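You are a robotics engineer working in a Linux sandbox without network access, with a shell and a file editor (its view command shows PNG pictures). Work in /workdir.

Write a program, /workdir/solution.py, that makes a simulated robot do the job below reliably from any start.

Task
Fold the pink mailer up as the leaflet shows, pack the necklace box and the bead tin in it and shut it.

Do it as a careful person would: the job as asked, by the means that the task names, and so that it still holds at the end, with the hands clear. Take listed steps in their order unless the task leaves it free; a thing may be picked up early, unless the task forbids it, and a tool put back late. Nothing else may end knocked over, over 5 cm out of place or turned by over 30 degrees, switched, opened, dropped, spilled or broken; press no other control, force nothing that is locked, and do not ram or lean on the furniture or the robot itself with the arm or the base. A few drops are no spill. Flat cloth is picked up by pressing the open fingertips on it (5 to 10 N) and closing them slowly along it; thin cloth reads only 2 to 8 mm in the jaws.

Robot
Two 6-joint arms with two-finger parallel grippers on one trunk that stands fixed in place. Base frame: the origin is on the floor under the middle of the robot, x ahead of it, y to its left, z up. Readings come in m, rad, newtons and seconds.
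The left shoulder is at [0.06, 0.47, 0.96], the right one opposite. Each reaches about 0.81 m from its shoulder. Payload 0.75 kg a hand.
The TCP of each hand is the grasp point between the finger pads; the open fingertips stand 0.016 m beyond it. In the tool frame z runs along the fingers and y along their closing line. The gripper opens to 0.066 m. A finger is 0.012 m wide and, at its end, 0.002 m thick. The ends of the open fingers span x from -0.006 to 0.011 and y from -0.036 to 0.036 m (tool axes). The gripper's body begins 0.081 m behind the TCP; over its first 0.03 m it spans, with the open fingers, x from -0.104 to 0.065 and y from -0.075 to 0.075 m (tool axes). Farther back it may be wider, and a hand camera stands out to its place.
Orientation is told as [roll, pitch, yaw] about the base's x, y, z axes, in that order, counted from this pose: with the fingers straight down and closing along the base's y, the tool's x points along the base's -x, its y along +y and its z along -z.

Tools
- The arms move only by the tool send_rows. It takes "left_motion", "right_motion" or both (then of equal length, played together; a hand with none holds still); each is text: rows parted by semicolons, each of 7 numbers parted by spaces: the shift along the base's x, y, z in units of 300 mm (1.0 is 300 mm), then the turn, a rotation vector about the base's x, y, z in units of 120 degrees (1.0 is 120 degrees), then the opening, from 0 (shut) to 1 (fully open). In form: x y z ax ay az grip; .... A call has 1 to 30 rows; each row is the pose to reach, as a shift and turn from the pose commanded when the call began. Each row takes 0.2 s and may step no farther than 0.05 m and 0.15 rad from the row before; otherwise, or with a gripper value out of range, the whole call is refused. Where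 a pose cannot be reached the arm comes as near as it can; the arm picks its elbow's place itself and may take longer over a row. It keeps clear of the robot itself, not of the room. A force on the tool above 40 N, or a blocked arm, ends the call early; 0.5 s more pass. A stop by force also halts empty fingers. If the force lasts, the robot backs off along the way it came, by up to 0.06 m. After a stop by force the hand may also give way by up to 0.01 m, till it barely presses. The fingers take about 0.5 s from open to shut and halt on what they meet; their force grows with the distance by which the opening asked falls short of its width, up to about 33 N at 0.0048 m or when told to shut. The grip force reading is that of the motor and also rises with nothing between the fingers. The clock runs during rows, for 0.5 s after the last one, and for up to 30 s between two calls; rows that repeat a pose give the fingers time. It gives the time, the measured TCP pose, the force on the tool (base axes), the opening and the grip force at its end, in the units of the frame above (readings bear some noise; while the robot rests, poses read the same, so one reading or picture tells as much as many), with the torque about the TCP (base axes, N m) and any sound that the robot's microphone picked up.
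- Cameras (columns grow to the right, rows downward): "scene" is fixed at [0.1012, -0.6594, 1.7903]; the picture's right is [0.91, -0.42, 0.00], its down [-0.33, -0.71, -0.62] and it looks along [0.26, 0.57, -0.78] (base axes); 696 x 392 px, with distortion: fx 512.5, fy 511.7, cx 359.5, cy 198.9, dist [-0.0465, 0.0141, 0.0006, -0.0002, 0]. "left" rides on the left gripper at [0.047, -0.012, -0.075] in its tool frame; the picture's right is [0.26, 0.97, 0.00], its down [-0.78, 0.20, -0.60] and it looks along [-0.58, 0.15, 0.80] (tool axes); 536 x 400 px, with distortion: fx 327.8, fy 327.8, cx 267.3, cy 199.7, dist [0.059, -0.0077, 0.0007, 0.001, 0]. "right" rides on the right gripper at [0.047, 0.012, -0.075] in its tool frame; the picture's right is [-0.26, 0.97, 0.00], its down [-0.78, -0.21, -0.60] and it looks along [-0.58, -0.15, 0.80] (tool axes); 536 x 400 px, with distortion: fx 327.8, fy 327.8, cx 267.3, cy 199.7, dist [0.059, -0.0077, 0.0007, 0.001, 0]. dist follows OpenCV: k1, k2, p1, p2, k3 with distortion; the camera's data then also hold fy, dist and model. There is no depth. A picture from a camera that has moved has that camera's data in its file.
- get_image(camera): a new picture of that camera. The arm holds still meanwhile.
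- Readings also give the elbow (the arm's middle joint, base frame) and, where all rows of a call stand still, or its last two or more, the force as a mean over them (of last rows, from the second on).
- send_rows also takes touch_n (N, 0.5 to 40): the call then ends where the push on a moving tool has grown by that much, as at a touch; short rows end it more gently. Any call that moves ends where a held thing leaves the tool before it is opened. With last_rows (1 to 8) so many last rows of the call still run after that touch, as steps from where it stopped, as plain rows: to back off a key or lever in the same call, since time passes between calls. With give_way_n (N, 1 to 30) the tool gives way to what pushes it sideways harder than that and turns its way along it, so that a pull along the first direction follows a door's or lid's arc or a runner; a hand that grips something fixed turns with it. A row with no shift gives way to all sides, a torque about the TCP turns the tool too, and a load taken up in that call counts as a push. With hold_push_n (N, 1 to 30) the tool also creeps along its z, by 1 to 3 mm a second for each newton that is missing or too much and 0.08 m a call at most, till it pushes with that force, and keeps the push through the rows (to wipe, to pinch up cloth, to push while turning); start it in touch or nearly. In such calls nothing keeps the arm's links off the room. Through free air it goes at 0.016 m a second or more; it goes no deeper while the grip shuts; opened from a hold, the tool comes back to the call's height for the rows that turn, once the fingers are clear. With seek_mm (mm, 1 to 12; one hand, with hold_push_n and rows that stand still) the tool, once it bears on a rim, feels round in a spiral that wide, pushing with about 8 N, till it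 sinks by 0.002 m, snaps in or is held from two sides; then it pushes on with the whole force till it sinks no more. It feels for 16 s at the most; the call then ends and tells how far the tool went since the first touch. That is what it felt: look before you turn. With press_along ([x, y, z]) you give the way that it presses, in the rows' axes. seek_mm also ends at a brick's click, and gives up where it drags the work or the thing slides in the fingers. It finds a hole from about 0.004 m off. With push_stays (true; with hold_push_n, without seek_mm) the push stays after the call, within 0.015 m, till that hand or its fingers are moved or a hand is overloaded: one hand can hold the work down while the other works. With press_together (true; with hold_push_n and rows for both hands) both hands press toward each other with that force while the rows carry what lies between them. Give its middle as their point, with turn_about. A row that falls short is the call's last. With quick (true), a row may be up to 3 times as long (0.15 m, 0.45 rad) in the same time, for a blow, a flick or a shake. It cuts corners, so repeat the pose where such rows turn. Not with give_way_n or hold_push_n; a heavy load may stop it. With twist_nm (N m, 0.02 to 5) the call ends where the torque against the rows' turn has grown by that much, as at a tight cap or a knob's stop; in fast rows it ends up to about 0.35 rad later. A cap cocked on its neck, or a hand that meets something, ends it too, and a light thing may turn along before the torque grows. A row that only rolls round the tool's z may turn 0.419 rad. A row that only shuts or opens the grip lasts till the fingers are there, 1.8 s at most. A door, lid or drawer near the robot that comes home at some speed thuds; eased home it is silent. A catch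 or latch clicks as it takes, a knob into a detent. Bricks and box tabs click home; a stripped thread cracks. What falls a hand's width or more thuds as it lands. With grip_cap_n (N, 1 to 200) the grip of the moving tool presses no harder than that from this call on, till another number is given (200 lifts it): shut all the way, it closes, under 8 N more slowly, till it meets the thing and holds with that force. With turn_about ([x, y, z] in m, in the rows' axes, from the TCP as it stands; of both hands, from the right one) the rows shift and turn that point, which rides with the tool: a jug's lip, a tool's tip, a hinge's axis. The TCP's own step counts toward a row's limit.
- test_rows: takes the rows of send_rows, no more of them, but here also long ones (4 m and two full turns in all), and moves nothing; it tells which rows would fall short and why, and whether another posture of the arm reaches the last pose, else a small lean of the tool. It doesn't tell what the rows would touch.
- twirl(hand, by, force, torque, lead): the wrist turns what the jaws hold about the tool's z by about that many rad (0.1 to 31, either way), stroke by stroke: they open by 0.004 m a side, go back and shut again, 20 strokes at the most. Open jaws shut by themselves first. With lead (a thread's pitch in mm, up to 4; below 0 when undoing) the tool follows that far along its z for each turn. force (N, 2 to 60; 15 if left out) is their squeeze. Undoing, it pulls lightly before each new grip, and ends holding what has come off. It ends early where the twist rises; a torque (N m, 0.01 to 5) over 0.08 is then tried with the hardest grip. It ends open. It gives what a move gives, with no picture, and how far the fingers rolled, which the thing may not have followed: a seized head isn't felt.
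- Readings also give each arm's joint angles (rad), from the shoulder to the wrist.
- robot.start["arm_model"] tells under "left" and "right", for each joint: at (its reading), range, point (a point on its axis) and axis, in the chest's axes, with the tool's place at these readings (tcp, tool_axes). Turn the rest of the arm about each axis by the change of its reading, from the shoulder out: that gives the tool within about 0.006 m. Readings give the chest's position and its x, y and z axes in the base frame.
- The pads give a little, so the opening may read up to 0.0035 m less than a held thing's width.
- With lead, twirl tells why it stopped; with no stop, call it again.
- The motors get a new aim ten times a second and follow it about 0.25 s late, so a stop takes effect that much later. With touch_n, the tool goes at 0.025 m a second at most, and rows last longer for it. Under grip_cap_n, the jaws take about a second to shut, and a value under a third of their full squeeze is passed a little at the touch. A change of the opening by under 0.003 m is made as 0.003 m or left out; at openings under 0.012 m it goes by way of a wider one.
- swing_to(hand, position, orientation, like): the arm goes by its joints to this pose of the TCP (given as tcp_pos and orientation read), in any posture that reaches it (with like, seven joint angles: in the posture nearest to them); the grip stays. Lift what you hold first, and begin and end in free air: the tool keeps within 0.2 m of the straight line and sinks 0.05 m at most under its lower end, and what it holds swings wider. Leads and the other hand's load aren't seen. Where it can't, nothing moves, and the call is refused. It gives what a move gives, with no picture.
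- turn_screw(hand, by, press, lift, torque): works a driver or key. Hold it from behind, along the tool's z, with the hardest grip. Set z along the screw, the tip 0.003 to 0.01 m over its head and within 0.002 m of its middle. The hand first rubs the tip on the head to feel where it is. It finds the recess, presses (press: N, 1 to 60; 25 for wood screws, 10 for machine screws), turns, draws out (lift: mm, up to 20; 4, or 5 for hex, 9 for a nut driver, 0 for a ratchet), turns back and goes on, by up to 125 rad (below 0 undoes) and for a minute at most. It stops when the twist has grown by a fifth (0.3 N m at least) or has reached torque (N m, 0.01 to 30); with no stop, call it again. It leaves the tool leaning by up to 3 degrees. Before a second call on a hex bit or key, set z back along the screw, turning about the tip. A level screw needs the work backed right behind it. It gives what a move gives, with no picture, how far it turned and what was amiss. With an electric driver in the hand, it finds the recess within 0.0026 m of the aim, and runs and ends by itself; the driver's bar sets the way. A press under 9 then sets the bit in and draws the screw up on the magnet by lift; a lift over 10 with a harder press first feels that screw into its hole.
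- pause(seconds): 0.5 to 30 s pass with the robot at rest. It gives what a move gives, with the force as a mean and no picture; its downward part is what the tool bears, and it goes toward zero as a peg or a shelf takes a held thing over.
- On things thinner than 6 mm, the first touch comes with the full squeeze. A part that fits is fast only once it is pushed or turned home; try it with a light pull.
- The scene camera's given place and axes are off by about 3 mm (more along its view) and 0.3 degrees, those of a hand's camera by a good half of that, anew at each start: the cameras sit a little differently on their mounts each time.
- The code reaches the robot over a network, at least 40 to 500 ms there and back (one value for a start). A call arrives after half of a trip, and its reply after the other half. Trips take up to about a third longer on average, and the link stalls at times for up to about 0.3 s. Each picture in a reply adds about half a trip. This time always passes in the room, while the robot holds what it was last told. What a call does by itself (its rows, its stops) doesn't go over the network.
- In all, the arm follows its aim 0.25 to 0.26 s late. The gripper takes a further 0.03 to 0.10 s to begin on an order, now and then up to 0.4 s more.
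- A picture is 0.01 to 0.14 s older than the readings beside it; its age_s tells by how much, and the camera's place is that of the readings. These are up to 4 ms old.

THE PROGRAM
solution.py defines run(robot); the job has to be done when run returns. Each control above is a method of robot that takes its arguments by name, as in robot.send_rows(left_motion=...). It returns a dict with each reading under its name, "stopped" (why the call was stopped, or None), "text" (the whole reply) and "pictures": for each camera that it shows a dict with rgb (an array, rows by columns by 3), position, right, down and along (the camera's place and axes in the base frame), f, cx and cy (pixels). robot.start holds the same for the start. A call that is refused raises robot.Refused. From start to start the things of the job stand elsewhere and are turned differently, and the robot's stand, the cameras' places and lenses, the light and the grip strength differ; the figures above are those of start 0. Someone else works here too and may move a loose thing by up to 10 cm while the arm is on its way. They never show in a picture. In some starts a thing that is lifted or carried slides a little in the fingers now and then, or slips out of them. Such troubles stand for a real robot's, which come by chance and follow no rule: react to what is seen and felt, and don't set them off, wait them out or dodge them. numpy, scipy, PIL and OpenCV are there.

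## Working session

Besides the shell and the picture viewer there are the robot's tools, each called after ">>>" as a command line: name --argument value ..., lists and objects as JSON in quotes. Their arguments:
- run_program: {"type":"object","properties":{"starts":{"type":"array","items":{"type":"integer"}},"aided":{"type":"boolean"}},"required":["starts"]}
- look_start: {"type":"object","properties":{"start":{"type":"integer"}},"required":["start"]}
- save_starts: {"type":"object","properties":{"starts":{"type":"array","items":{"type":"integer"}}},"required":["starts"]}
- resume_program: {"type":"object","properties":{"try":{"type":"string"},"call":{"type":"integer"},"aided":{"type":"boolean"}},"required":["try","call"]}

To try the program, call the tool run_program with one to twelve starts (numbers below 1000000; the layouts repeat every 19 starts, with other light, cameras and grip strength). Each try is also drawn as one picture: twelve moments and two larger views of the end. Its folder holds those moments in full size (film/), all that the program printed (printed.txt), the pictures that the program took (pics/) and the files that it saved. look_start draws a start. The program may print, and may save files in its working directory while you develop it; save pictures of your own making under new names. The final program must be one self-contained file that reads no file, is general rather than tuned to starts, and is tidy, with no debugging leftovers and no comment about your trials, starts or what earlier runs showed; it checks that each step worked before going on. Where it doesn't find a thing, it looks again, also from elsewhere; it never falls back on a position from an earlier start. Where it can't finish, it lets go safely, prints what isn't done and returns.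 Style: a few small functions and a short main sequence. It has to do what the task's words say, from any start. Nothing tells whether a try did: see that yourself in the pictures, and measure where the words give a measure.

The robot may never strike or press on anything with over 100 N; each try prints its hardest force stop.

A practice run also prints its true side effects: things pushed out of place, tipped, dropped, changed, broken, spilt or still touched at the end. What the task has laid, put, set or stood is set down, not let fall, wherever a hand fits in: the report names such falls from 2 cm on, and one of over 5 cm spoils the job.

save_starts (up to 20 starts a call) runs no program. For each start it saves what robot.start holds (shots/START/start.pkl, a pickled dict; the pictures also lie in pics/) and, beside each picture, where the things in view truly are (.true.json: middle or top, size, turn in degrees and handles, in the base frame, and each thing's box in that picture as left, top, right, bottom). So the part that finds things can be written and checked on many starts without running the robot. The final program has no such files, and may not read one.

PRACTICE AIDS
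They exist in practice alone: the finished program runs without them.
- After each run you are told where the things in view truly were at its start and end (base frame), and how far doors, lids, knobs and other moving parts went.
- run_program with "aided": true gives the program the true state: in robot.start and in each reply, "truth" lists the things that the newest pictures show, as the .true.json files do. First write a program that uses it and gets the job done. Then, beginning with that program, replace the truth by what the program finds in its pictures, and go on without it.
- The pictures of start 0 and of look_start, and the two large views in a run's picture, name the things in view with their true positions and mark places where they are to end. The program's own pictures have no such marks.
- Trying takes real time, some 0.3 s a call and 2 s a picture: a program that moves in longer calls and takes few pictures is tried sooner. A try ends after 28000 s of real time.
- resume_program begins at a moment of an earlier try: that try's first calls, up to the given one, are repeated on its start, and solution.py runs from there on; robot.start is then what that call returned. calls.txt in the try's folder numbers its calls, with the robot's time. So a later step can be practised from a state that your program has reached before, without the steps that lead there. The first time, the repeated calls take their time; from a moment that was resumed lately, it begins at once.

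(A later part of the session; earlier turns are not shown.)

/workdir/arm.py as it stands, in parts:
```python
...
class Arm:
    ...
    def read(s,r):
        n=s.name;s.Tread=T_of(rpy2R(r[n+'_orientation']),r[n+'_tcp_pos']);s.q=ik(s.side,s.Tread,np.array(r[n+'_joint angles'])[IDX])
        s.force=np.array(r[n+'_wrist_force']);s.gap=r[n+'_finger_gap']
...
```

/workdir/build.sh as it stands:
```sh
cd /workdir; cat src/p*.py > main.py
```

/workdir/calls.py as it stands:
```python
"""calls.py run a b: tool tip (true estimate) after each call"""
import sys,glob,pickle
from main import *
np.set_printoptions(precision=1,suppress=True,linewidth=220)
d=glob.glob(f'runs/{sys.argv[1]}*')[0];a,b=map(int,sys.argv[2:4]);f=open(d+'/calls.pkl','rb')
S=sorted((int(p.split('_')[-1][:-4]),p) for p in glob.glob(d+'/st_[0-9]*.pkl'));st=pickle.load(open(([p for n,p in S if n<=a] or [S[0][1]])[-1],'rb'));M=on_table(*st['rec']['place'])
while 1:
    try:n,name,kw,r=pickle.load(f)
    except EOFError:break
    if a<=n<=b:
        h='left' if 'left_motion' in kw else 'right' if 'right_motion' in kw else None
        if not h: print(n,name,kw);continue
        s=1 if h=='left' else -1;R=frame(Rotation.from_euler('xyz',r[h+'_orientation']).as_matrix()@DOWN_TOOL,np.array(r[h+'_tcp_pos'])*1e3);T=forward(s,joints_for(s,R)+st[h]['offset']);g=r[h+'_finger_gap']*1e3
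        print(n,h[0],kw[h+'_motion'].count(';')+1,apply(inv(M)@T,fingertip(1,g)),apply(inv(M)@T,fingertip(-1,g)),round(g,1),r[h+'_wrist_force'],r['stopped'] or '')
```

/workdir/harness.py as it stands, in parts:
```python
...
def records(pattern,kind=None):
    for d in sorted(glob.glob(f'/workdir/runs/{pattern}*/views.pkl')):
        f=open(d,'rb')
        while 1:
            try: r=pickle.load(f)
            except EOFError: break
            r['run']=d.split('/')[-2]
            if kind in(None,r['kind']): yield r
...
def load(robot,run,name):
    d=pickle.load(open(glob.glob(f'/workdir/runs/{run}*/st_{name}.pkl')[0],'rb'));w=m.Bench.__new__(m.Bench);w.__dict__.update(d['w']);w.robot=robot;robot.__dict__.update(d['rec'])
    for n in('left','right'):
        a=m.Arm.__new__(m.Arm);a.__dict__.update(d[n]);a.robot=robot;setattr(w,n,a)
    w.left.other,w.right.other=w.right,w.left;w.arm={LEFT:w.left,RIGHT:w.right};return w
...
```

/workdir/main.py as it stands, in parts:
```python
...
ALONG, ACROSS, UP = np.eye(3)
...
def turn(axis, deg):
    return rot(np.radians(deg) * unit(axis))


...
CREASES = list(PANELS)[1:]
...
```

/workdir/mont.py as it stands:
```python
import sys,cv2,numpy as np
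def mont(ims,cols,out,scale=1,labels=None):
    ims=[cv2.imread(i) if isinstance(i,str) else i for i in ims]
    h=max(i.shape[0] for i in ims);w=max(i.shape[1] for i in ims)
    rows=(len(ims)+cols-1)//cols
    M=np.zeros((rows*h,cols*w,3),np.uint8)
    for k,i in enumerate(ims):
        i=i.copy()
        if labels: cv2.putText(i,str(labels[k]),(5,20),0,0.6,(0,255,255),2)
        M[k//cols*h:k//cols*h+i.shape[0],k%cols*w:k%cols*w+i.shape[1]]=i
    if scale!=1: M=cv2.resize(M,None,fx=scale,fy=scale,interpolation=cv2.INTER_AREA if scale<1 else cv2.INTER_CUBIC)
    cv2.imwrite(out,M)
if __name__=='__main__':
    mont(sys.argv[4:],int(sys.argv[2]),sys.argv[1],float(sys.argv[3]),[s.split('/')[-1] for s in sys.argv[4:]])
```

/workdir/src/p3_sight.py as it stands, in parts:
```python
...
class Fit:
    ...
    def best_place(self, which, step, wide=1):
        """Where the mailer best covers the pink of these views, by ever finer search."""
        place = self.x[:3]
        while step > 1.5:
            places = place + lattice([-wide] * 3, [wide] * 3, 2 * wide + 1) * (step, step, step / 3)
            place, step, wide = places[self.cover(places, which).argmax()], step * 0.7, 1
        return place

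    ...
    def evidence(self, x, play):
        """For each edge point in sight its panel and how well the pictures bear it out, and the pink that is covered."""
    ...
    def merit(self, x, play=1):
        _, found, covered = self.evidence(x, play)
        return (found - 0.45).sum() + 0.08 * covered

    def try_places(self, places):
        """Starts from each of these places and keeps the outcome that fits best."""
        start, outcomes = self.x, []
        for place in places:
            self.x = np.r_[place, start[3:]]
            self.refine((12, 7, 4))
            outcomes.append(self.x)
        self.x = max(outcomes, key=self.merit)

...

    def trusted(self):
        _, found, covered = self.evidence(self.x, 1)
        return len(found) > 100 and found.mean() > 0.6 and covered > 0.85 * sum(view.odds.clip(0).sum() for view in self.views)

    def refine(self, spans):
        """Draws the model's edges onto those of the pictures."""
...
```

View /workdir/v/a.png

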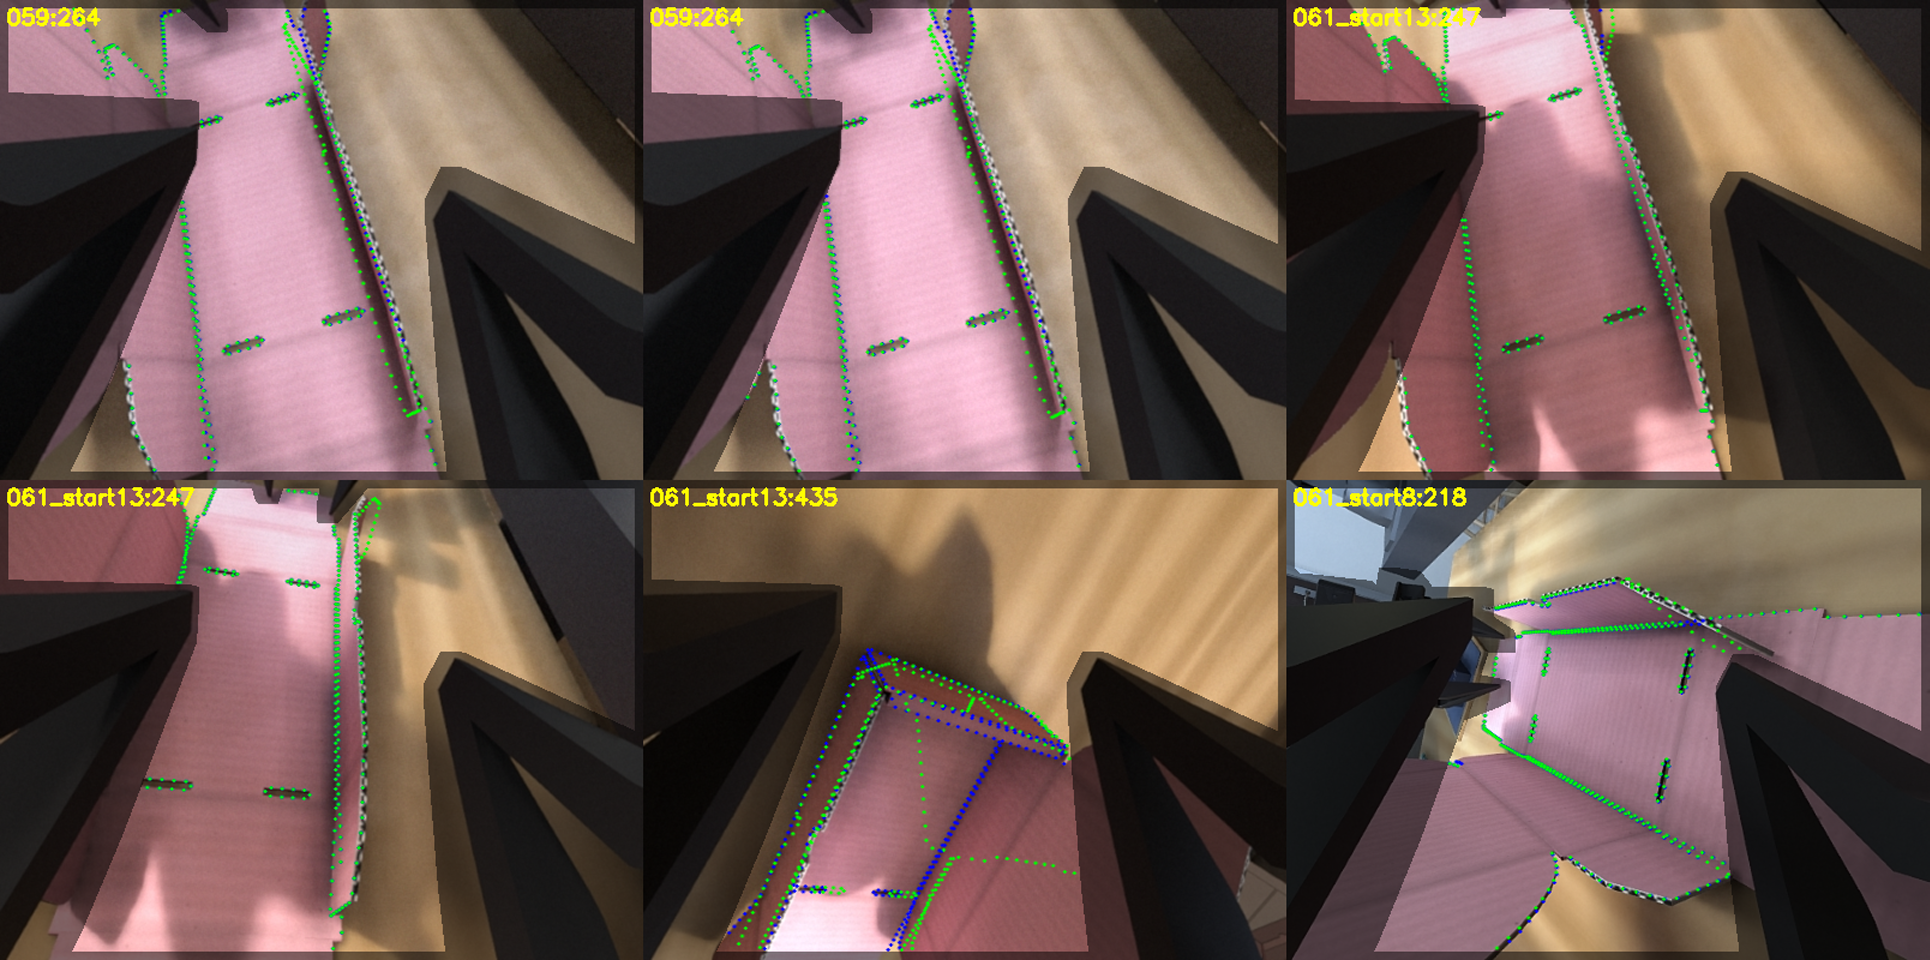

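```bash
cd /workdir && python3 - <<'EOF'
p='src/p3_sight.py';s=open(p).read()
a=s.index("    def try_places(");b=s.index("    def trusted(")
s=s[:a]+'''    def scan(self, which, values, margin):
        """Tries these values for some of the unknowns, and takes one that fits better by the margin."""
        options = np.tile(self.x, (len(values) + 1, 1))
        options[1:, which] = values
        far = np.abs(options - self.x).max(1)
        self.x = options[np.argmax([self.merit(x, 3) for x in options] - margin * np.tanh(far / 15))]

    def settle(self, names):
        """Fits the place, and swings the named creases and those that fit badly through their range."""
        self.refine((12, 7, 4))
        for axis in turn(UP, self.x[2])[:2, :2].T:
            self.scan([0, 1], self.x[:2] + np.outer(range(-24, 25, 3), axis), 3)
        panels, found, _ = self.evidence(self.x, 2)
        for k, name in enumerate(CREASES):
            if name in names or (0.6 - found[panels == k + 1]).sum() > 3:
                before = self.x[3 + k]
                self.scan(3 + k, range(-45 if name.endswith(("ear", "wing")) else 0, 113, 4), 3 if name in names else 8)
                self.prior[3 + k] += self.x[3 + k] - before
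        self.refine((7, 5, 4, 3, 3))

    def search(self, names):
        """Tells whether it finds a good fit, however far the mailer and its creases are from where they should be."""
        start = self.prior.copy()
        for wide in (0, 5):
            self.x, self.prior = start.copy(), start.copy()
            if wide:
                self.x[:3] = self.best_place(range(len(self.views)), 25, wide)
            for _ in range(3):
                before = self.x
                self.settle(names)
                if np.abs(self.x - before).max() < 8:
                    break
            if self.trusted():
                return True
        return False

'''+s[b:]
s=s.replace("len(found) > 100 and","len(found) > 70 and")
open(p,'w').write(s)
EOF
sh build.sh; time python3 vb.py '0[56][1-9]' rec jit far undone
```

```text
rec 059_start2 198 v1 trust1 ev0.76 cov0.99 dm-7 e[ 0.4 -0.2  0.2] Lw:0/-13
rec 059_start2 264 v2 trust1 ev0.77 cov0.99 dm20 e[ 0.9 -0.5  0. ] front:92/104!
rec 059_start2 280 v1 trust1 ev0.80 cov0.99 dm3 e[ 0.1  0.2 -0. ] Lfe:11/27!
rec 061_start13 435 v1 trust1 ev0.69 cov0.99 dm-6 e[0.2 0.3 0. ] Lt:79/102! Li:100/44!
rec 061_start13 453 v1 trust1 ev0.73 cov0.96 dm5 e[-0.3 -0.9 -0. ] Lt:79/60! Li:100/17!
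rec 061_start13 469 v1 trust1 ev0.74 cov0.99 dm-4 e[0.2 0.2 0. ] Lt:79/91! Li:100/68!
rec 061_start13 487 v1 trust1 ev0.68 cov0.99 dm-7 e[0.1 0.3 0. ] Lt:79/98! Li:100/39!
rec 061_start13 504 v1 trust1 ev0.71 cov0.97 dm1 e[ 1.2 -1.6  0.3] Lt:79/51!
rec 061_start8 204 v2 trust1 ev0.82 cov0.97 dm-4 e[-1.3  0.1  0.4] Rfe:-11/-18!
rec 061_start8 218 v1 trust1 ev0.74 cov0.97 dm-0 e[-0.3 -0.8  0.1] Lfe:21/29!
rec 061_start8 259 v2 trust1 ev0.71 cov0.95 dm-52 e[-0.1  0.4 -0.1] Lw:-1/15 Rbe:-9/-29
rec 061_start8 405 v2 trust1 ev0.82 cov0.97 dm-25 e[-0.1 -0.1 -0. ] Lt:82/-5! Li:3/93!
rec 061_start8 444 v2 trust1 ev0.81 cov0.97 dm187 e[-0.5 -0.3  0.2] Li:3/91!
rec 061_start8 476 v2 trust1 ev0.81 cov0.98 dm202 e[-0.4 -0.6  0.1] Li:3/94!
== rec 84 time 0.8 place wrong 0 (trusted 0 ) crease wrong 14 untrusted 0 angle err med 0.6 p90 2.5
jit 059_start2 152 v1 trust1 ev0.91 cov0.99 dm-3 e[-0.2 -0.1  0.1] Rw:0/-13
jit 059_start2 264 v2 trust1 ev0.77 cov0.99 dm20 e[ 0.9 -0.5  0. ] front:92/104!
jit 059_start2 280 v1 trust1 ev0.79 cov0.99 dm3 e[ 0.1  0.2 -0. ] Lfe:11/30!
jit 059_start2 402 v1 trust1 ev0.84 cov0.98 dm-15 e[ 0.   0.3 -0. ] Rfe:-26/-13
jit 059_start2 420 v1 trust1 ev0.83 cov0.99 dm-9 e[ 0.5 -0.1  0. ] Rbe:-11/7
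jit 061_start13 247 v2 trust1 ev0.72 cov0.97 dm-9 e[0.2 0.2 0. ] Rfe:-16/-23!
jit 061_start13 265 v2 trust1 ev0.69 cov0.97 dm-10 e[ 0.7  0.5 -0. ] Lo:-0/24
jit 061_start13 413 v2 trust1 ev0.71 cov0.97 dm-58 e[ 0.2 -0.2 -0. ] Lt:79/92! Lw:0/23 Rbe:-9/-21
jit 061_start13 435 v1 trust1 ev0.74 cov0.99 dm-11 e[0.3 0.2 0.1] Lt:79/-6! Li:100/-3!
jit 061_start13 453 v1 trust1 ev0.73 cov0.96 dm5 e[-0.4 -0.9 -0. ] Lt:79/65! Li:100/12!
jit 061_start13 469 v1 trust1 ev0.69 cov0.99 dm-12 e[0.3 0.3 0.1] Lt:79/112! Li:100/18!
jit 061_start13 487 v1 trust1 ev0.72 cov0.99 dm-2 e[0.1 0.3 0. ] Lt:79/102! Li:100/44!
jit 061_start13 504 v1 trust1 ev0.72 cov0.97 dm1 e[ 1.1 -1.5  0.3] Lt:79/48!
jit 061_start8 106 v1 trust1 ev0.86 cov0.93 dm-16 e[-0.4 -0.1 -0.2] Rw:0/-25
jit 061_start8 218 v1 trust1 ev0.72 cov0.97 dm-2 e[-0.3 -0.7  0.1] Lfe:21/31!
jit 061_start8 405 v2 trust1 ev0.79 cov0.97 dm-50 e[-0.   0.3  0.1] Lt:82/-3! Li:3/90!
jit 061_start8 444 v2 trust1 ev0.82 cov0.97 dm187 e[-0.2 -0.1  0.1] Li:3/79!
jit 061_start8 476 v2 trust1 ev0.82 cov0.98 dm184 e[-1.2 -0.5  0.2] Li:3/92!
== jit 84 time 0.9 place wrong 0 (trusted 0 ) crease wrong 18 untrusted 0 angle err med 0.6 p90 2.3
far 059_start2 264 v2 trust1 ev0.77 cov0.99 dm20 e[ 0.8 -0.4 -0. ] front:92/104!
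far 059_start2 280 v1 trust1 ev0.79 cov0.99 dm3 e[0.2 0.2 0. ] Lfe:11/30!
far 059_start2 334 v2 trust1 ev0.77 cov0.94 dm-27 e[-0.7 -0.2  0.1] Ro:-0/64
far 059_start2 351 v2 trust1 ev0.65 cov0.96 dm-144 e[ -1.5 -13.8  -0.1] Lfe:82/-1! Lw:0/23 Rfe:-26/23 Rbe:-11/-24
far 061_start1 62 v1 trust1 ev0.92 cov0.98 dm-11 e[-0.5  0.2  0.1] Rfe:0/-45
far 061_start13 100 v1 trust1 ev0.80 cov0.96 dm-39 e[0. 0. 0.] Lbe:0/14 Lw:0/19
far 061_start13 125 v1 trust1 ev0.67 cov0.92 dm-51 e[ 3.1  0.7 -0.6] 
far 061_start13 247 v2 trust1 ev0.72 cov0.97 dm-8 e[0.2 0.1 0. ] Rfe:-16/-23!
far 061_start13 335 v2 trust1 ev0.81 cov0.97 dm-25 e[-0.2  0.7 -0.1] Lw:0/23 Rw:1/23
far 061_start13 435 v1 trust0 ev0.23 cov0.85 dm-125 e[ 14.8  11.5 -56.4] Lo:90/101! Lt:79/10! Li:100/10!
far 061_start13 453 v1 trust0 ev0.26 cov0.59 dm-124 e[-72.7 -46.4 -38.7] Lo:90/22! Lt:79/18! Li:100/17!
far 061_start13 469 v1 trust0 ev0.46 cov0.89 dm-86 e[ -3.8 -80.5   0.6] Lfe:90/7 Lo:90/15! Lt:79/17! Li:100/16!
far 061_start13 487 v1 trust0 ev0.23 cov0.83 dm-137 e[  5.1  18.  -55.4] Lo:90/97! Lt:79/13! Li:100/14!
far 061_start13 504 v1 trust0 ev0.33 cov0.73 dm-96 e[ -2.1 -58.6   0.7] Lo:90/25! Lt:79/16! Li:100/12!
far 061_start8 160 v1 trust1 ev0.73 cov0.96 dm-20 e[-0.6  0.3  0. ] Rw:1/-25
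far 061_start8 218 v1 trust1 ev0.73 cov0.97 dm-1 e[-0.2 -0.7  0.1] Lfe:21/31!
far 061_start8 259 v2 trust1 ev0.73 cov0.93 dm-79 e[-0.5  0.4  0.1] flap:-0/20 Lw:-1/18 Rbe:-9/-25
far 061_start8 405 v2 trust1 ev0.81 cov0.97 dm-28 e[-0.1 -0.  -0. ] Lt:82/-2! Li:3/91!
far 061_start8 444 v2 trust0 ev0.27 cov0.91 dm-117 e[-15.4  28.6 -15.1] front:85/72 Lfe:84/62 Li:3/105! Rbe:-9/35 Rw:1/-47
far 061_start8 476 v2 trust1 ev0.81 cov0.98 dm202 e[-0.3 -0.5  0.1] Li:3/93!
== far 84 time 2.7 place wrong 8 (trusted 2 ) crease wrong 19 untrusted 6 angle err med 0.7 p90 10.9
undone 059_start2 264 v2 trust1 ev0.77 cov0.99 dm22 e[ 0.9 -0.5  0. ] front:92/104!
undone 059_start2 280 v1 trust1 ev0.79 cov0.99 dm3 e[ 0.1  0.2 -0. ] Lfe:11/30!
undone 059_start2 383 v1 trust1 ev0.84 cov0.99 dm0 e[ 0.1 -0.   0. ] Lt:1/-13!
undone 061_start13 435 v1 trust1 ev0.75 cov0.99 dm0 e[0.3 0.3 0. ] Lt:79/97! Li:100/76!
undone 061_start13 453 v1 trust1 ev0.68 cov0.95 dm2 e[-0.1 -0.9 -0. ] Lt:79/58! Li:100/117!
undone 061_start13 469 v1 trust1 ev0.74 cov0.99 dm-2 e[0.2 0.2 0.1] Lt:79/94! Li:100/52!
undone 061_start13 487 v1 trust1 ev0.73 cov0.99 dm-10 e[0.3 0.3 0. ] Lt:79/24! Li:100/124!
undone 061_start13 504 v1 trust1 ev0.63 cov0.97 dm-8 e[ 1.  -1.4  0.2] Lt:79/92! Li:100/45!
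undone 061_start8 218 v1 trust1 ev0.74 cov0.97 dm-1 e[-0.3 -0.7  0.1] Lfe:21/30!
undone 061_start8 405 v2 trust1 ev0.82 cov0.98 dm-15 e[ 0.2  0.  -0.1] Lt:82/30! Li:3/61!
undone 061_start8 444 v2 trust1 ev0.81 cov0.97 dm197 e[-0.2 -0.2  0.1] Li:3/59!
== undone 51 time 0.9 place wrong 0 (trusted 0 ) crease wrong 11 untrusted 0 angle err med 0.6 p90 2.3
real	3m50.199s
user	7m27.866s
sys	0m1.369s
```

```bash
cd /workdir && ls runs/061_start13 | head -30 | tr '\n' ' '; echo; python3 calls.py 061_start13 384 402; grep -n -i "click" runs/0[45]*/printed.txt runs/061*/dev.txt | head -20 | cut -c1-200; sed -n '/def side_wall/,/^def /p' ops.py
```

```text
calls.pkl calls.txt dev.txt film film.png main_used.py pics printed.txt solution.py st_100.pkl st_111.pkl st_126.pkl st_156.pkl st_172.pkl st_186.pkl st_196.pkl st_216.pkl st_247.pkl st_265.pkl st_288.pkl st_3.pkl st_311.pkl st_335.pkl st_355.pkl st_376.pkl st_413.pkl st_435.pkl st_453.pkl st_469.pkl st_48.pkl 
384 l 1 [ -3.1 246.9   8.2] [ -3.1 246.9   8.2] 0.0 [-6.9, -2.6, 4.6] 
385 l 6 [ -2.  231.5  11.4] [ -2.  231.5  11.4] 0.0 [9.0, 11.6, -4.7] 
386 l 20 [  4.3 142.9  88.9] [  0.6 106.6 105.2] 40.0 [7.0, 3.6, -2.4] 
387 l 6 [  1.3 121.3  61.7] [-1.7 56.3 71.6] 65.8 [2.4, 2.5, 4.1] 
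388 l 11 [ -4.7 112.8  31.3] [-4.  71.9 30.6] 40.9 [-2.1, 0.7, 2.1] 
389 l 16 [ -4.9 101.9   8. ] [-4.8 93.5  7.9] 8.4 [4.0, -5.6, 0.7] 
390 l 1 [ -5.4 107.7   7.9] [-5.2 88.1  7.6] 19.6 [0.7, 1.0, -1.1] 
391 l 2 [ -5.7 107.2  39.9] [-5.8 87.  39.4] 20.2 [-2.1, -1.8, -5.8] 
392 l 1 [ -4.3 106.5  41.4] [-4.3 86.7 41. ] 19.8 [2.3, -2.8, -3.4] 
393 l 1 [ -2.4 106.5  42.2] [-2.3 86.5 42.1] 20.0 [1.4, -5.5, -1.1] 
394 l 1 [ -1.  107.   42.5] [-0.9 86.8 42.5] 20.2 [0.2, -6.2, 0.3] 
395 l 1 [-1.6 98.9 41.9] [-1.7 89.2 41.9] 9.7 [-1.2, -6.6, 1.2] 
396 l 12 [ -7.2 102.7   8.7] [-7.1 93.9  8.8] 8.8 [-12.4, -2.5, 12.6] 
397 l 1 [ -7.3 108.8   8.4] [-6.9 89.   8.7] 19.8 [-1.1, 1.3, -1.2] 
398 l 2 [ -1.4 111.4  40. ] [-1.4 90.9 39.9] 20.5 [-1.6, -2.2, -4.5] 
399 l 1 [ -1.1 109.   42.3] [-0.3 89.  42.4] 20.0 [0.6, 2.7, -3.6] 
400 l 1 [ -0.3 100.3  43.1] [-0.1 90.4 43.2] 9.9 [-0.1, -0.3, 0.1] 
401 l 12 [ -0.1 103.   14.9] [ 0.2 94.  15. ] 9.0 [-12.0, 2.0, 14.9] 
402 l 1 [  0.2 113.3  14.7] [ 0.9 83.6 14.9] 29.7 [0.8, -0.6, 0.8] 
runs/042_start10/printed.txt:2:!! 254 ['heard: click, click']
runs/043_start10/printed.txt:1:!! 254 ['heard: click, click']
runs/046_start10/printed.txt:15:!! 359 ['heard: click, click']
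def side_wall(e,a,sv,lam=20,flip=1):
    n='L' if sv>0 else 'R';w=f'outer{n} top{n} inner{n} fear{n} bear{n} front back'
    O=lambda tilt,l=lam:turn((0,1,0),-l)@lean(-90*sv,tilt,90*flip)
    k=np.sign(O(0)[1,1])*sv   # tool y sign of the outer finger
    a.contact=B=np.array((4,33*k,15.));M=e.M
    S=lambda v,z:M@placed(O(18,0),(0,sv*v,z),B)
    e.travel(a,S(239,35),1);a.reach(S(235,7))
    a.go(S(235,-4),step=3);z0=e.where(a)[2]
    a.go(S(222,z0-2),step=3);e.say('push',a,w);M=e.M
    a.go(S(222,z0+4),step=.4);e.say('ramp',a,w)
    a.go(*[S(*(strip_pt(sv,0,t,r)[1:]*(sv,1)+(0,z0))) for t,r in zip(np.linspace(4,32,8),np.linspace(54,52,8))],step=3);e.say('lift',a,w)
    e.r.pause(seconds=3)
    a.go(S(245,45),step=8);e.say('off',a,w);M=e.M
    def C(v,z,tilt,l,g): return (M@placed(O(tilt,l),(0,sv*v,z),(4,-k*g/2,15)),g/66)
    def D(o,t,*rest): return C(*strip_pt(sv,o,t,42)[1:]*(sv,1),*rest)
    a.contact=TIP;a.go(C(300,50,18,0,66));a.go(C(260,45,38,0,0));a.reach(C(242,z0+7,38,0,0))
    a.go(C(214,z0+9,38,0,0),step=5);e.say('under',a,w)
    for p in(C(202,34,38,0,0),D(20,25,38,4,0),D(45,25,32,10,15),D(68,27,25,16,40),D(88,32,16,lam,66),D(90,42,10,lam,66)):
        a.go(p,step=8);e.say('roll',a,w,loc=(4,-k*a.gap/2,15));a.learn_lag()
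    for t,tilt,g in((50,8,60),(58,5,55),(66,2,48),(72,0,41)):
        a.go(D(90,t,tilt,lam,g),step=4)
    e.say('caged',a,w,loc=(4,-k*a.gap/2,15))
    a.go(*[C(101-g,z,0,lam,g) for g,z in((38,22),(34,12),(26,10),(18,9),(11,9))],step=3)
    a.go((a.aim,0));e.pic('scene');e.say('pinch',a,w);print(a.gap)
    seat(e,a,sv,lam,flip)
def seat(e,a,sv,lam,flip,cap=11):
```

```bash
cd /workdir && python3 - <<'EOF'
from harness import *
from mont import mont
r=[r for r in records('061_start13','mailer') if r['n'] in (413,435,469,487)]
ims=[d['lens']['rgb'][...,::-1].copy() for x in r for d in x['views']]
mont(ims[:4],2,'v/a.png',1.5,['']*4)
EOF
```

```text
(no output)
```

View /workdir/v/a.png

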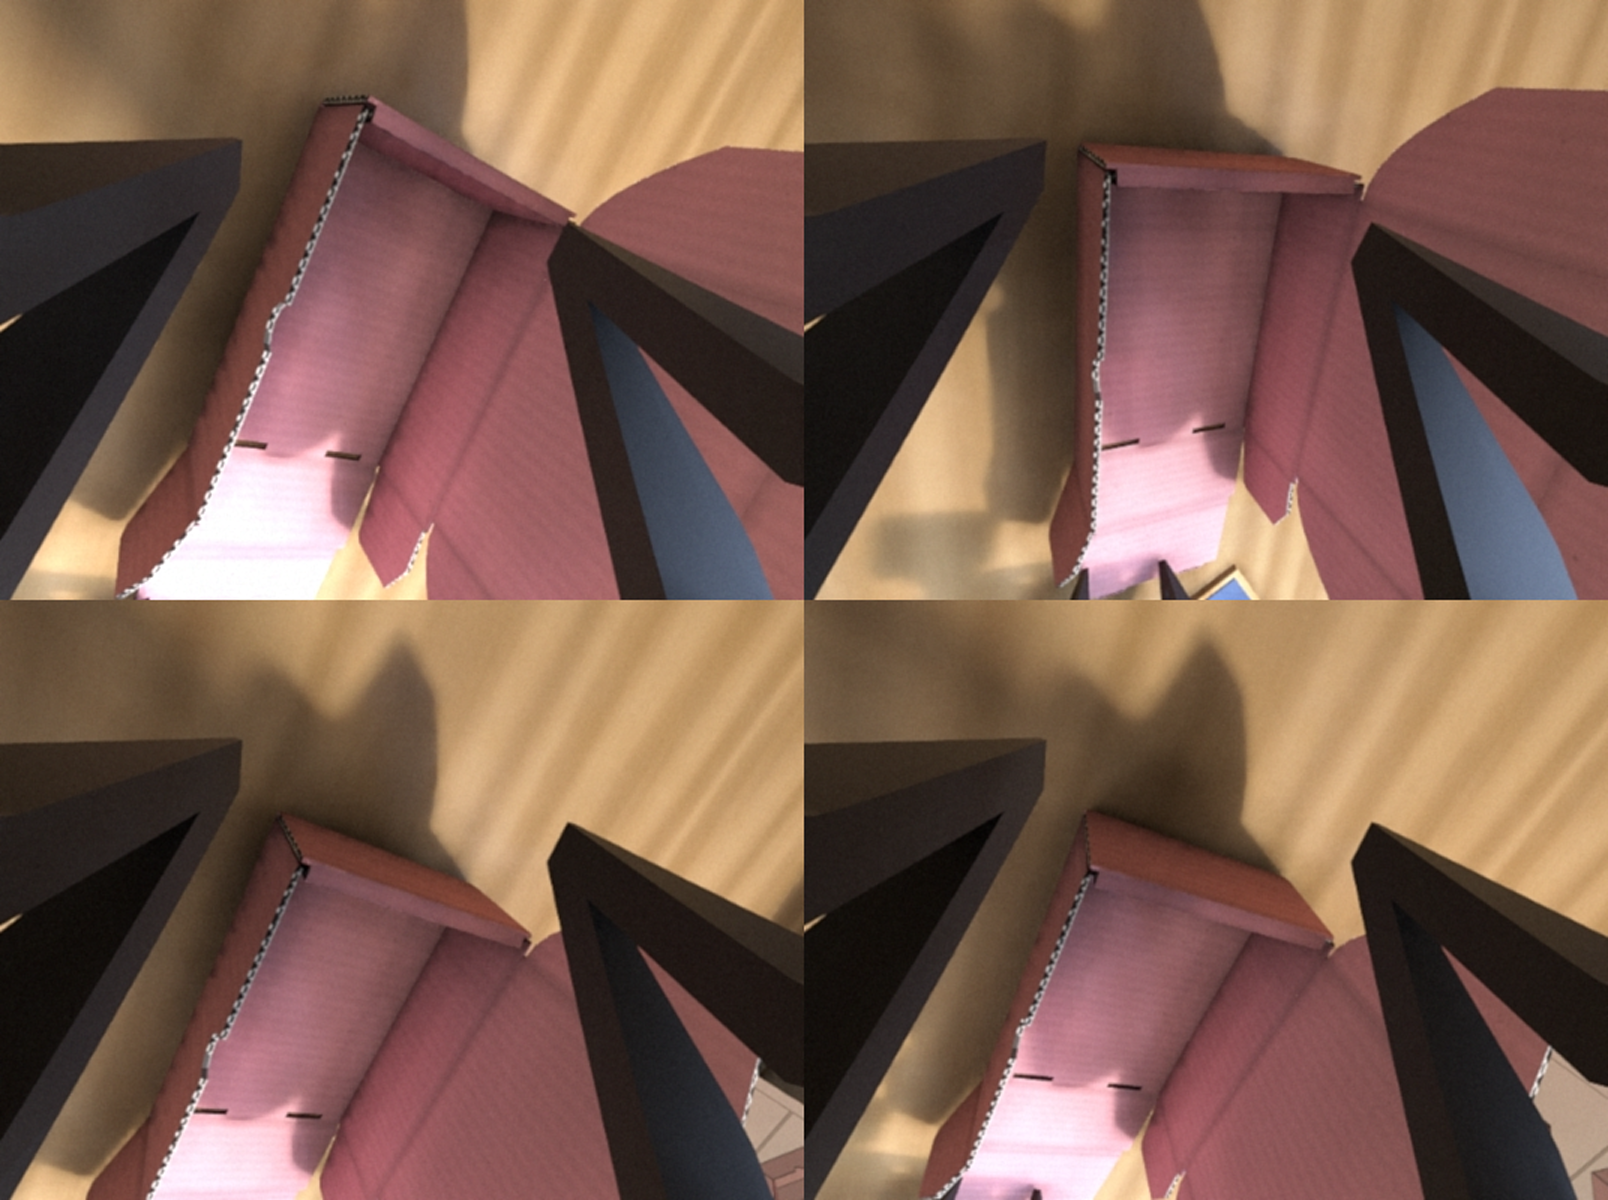

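```bash
cd /workdir && sed -n '/^def seat/,/^def [a-r]/p' ops.py | head -20; cat runs/042_start10/printed.txt runs/043_start10/printed.txt | cut -c1-220 | head -20; grep -n -B6 -A4 click runs/046_start10/printed.txt | cut -c1-220; python3 - <<'EOF'
import pickle
f=open('/workdir/runs/061_start13/calls.pkl','rb')
while 1:
    try:n,name,kw,r=pickle.load(f)
    except EOFError:break
    if n in(396,413,): print(n,{k:v for k,v in r.items() if k!='truth'}); [print('  ',t) for t in r.get('truth',[])[:3]]
EOF
```

```text
def seat(e,a,sv,lam,flip,cap=11):
    n='L' if sv>0 else 'R';w=f'outer{n} top{n} inner{n} front back'
    P=lambda z:e.pose((0,sv*95,z),turn((0,1,0),-lam)@lean(-90*sv,0,90*flip))
    a.contact=TIP;a.go((a.aim,.3));a.reach(P(42));a.go((a.aim,0),grip_cap_n=cap);a.go(P(8),step=3);e.say('seat',a,w)
    a.go(P(e.where(a)[2]),grip_cap_n=200)
EARWAY2={(1,1):((0,22,42),(51,42,38),(15,15,5)),(-1,1):((-30,-4,22),(44,42,41),(-84,)*3)}
def ear2_pose(su,sv,t,r=44,z=0):
9.0 11.5
!! 254 ['heard: click, click']
30 #254 [ 1.1 96.5 37.5] e [2. 2. 8.] M404,126,-4,0 outerL:90 topL:80 innerL:100 fearL:90 bearL:90 front:86 back:86 
20 #255 [ 3.3 96.8 30.1] e [ 4.  2. 10.] M404,126,-4,0 outerL:90 topL:80 innerL:100 fearL:90 bearL:90 front:87 back:87 
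10 #256 [ 5.  96.6 21.2] e [ 6.  2. 11.] M404,126,-4,0 outerL:90 topL:80 innerL:100 fearL:90 bearL:90 front:88 back:88 
0 #257 [ 6.8 97.3 11.5] e [ 8.  2. 12.] M404,126,-4,0 outerL:90 topL:80 innerL:100 fearL:90 bearL:90 front:88 back:88 
free #260 [ 1.7 97.4 88.7] e [ 3.  2. -1.] M404,126,-4,0 outerL:90 topL:80 innerL:99 fearL:90 bearL:90 front:88? back:88? 
-3.330434500980573 0.11431308718177702
5 #267 [ 0.  94.7 64.2] e [ 0.  1. -0.] M403,126,-4,0 outerL:90 topL:80 innerL:99 fearL:90 bearL:90 front:88 back:88? 
10 #268 [-0.3 95.  64.3] e [-0.  1.  0.] M403,126,-4,1 outerL:90 topL:80 innerL:99 fearL:90 bearL:90 front:88 back:88? 
15 #269 [-0.3 95.  64.2] e [-0.  1. -0.] M403,126,-4,1 outerL:90 topL:80 innerL:99 fearL:90 bearL:90 front:88 back:88? 
22 #270 [-0.8 95.5 63.7] e [-1.  1. -0.] M403,126,-4,1 outerL:90 topL:86 innerL:94 fearL:90 bearL:90 front:88 back:88? 
free #272 [  0.4  95.4 114.9] e [0. 1. 1.] M403,126,-4,0 outerL:90 topL:87 innerL:93 fearL:90 bearL:90 front:88? back:88? 
!! 254 ['heard: click, click']
seat #254 [ 5.  97.4 17.9] e [ 8.  2. 10.] M406,125,-4,0 outerL:90 topL:80 innerL:100 front:88 back:88 
held #257 [ 3.8 97.1 17.3] e [ 1.  3. -1.] M403,126,-4,0 front:88 fearR:-5 back:88 bearR:-10? fearL:90 outerL:90 bearL:90 topL:81 innerL:100 
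saved f0 call 257
u 15
down #265 [ -13.3 -130.9    6.3] e [ 2.  1. -1.] M403,126,-4,0 fearR:-5 front:88 
shut #266 [ -21.6 -130.8    6.1] e [-8.  1. -1.] M402,126,-4,0 fearR:39 front:88? 
9-roll #343 [  -5.7 -101.9   98.6] e [-6. -2. -4.] M297,142,12,0 outerR:72 topR:17 innerR:32 fearR:88 bearR:88 front:88? back:88? 
10-roll #344 [ -6.6 -64.8  83.5] e [-6. -4. -7.] M297,142,12,0 outerR:90 topR:28 innerR:42 fearR:90 bearR:90 front:88? back:88? 
11-roll #345 [ -4.7 -52.   71.8] e [-4.  0. -3.] M297,142,12,0 outerR:90 topR:46 innerR:43 fearR:90 bearR:90 front:88? back:88? 
12-caged #349 [ -7.  -61.1  32.2] e [-6.  5. -1.] M297,142,12,0 outerR:88 topR:96 innerR:42 fearR:89 bearR:89 front:88 back:88? 
13-pinch #352 [ -3.4 -95.8  14.7] e [-1.  0.  6.] M298,143,13,0 outerR:90 topR:72 innerR:108 fearR:90 bearR:90 front:88 back:88 
14-8.5
15:!! 359 ['heard: click, click']
16-seat #359 [  7.5 -96.6  25.7] e [ 8. -1. 18.] M298,144,13,0 outerR:90 topR:80 innerR:100 front:88? back:88 
17-saved f2 call 360
396 {'stopped': None, 'time': 777.7, 'left_tcp_pos': [0.3959, 0.3938, 0.7648], 'left_orientation': [-0.016, -0.395, -0.077], 'left_wrist_force': [-12.4, -2.5, 12.6], 'left_ft_torque': [0.09, 0.05, 0.05], 'left_finger_gap': 0.0088, 'left_gripper_force': 11.2, 'left_joint angles': [0.253, 0.323, 0.0, 2.419, -1.384, 0.054, 1.548], 'left_elbow': [0.207, 0.4317, 1.226], 'right_tcp_pos': [0.3524, 0.1063, 0.7585], 'right_orientation': [-0.122, -0.588, 1.466], 'right_wrist_force': [1.7, 3.6, 19.2], 'right_ft_torque': [-0.19, -0.05, 0.19], 'right_finger_gap': 0.059, 'right_gripper_force': 0.0, 'right_joint angles': [1.07, 0.965, 0.0, 1.162, 0.239, 0.433, -0.546], 'right_elbow': [0.195, -0.2239, 1.082], "left joints allow a turn about the tool's z of": [4.887, -1.571], 'chest position': [-0.0004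, -0.0001, 0.9599], 'chest axes': [[1.0, 0.0, 0.0005], [0.0, 1.0, 0.0002], [-0.0005, -0.0002, 1.0]], 'stops so far': '1, the hardest at 40 N'}
   {'name': 'pink mailer', 'centre': [0.396, 0.304, 0.742], 'size': [0.196, 0.123, 0.003], 'yaw': -93.0, 'tilt': 0, 'foot_top_z': [0.74, 0.744]}
   {'name': 'necklace box', 'centre': [0.442, -0.034, 0.758], 'size': [0.05, 0.095, 0.02], 'yaw': -57.0, 'tilt': 0, 'foot_top_z': [0.748, 0.768]}
   {'name': 'pink mailer inside', 'top': [0.4, 0.304, 0.744], 'size': [0.152, 0.096], 'yaw': -93.0}
413 {'stopped': None, 'taken': ''}
   {'name': 'pink mailer', 'centre': [0.396, 0.304, 0.742], 'size': [0.196, 0.123, 0.003], 'yaw': -93.0, 'tilt': 0, 'foot_top_z': [0.74, 0.743]}
   {'name': 'necklace box', 'centre': [0.442, -0.034, 0.758], 'size': [0.05, 0.095, 0.02], 'yaw': -57.0, 'tilt': 0, 'foot_top_z': [0.748, 0.768]}
   {'name': 'pink mailer inside', 'top': [0.4, 0.304, 0.743], 'size': [0.152, 0.096], 'yaw': -93.0}
```

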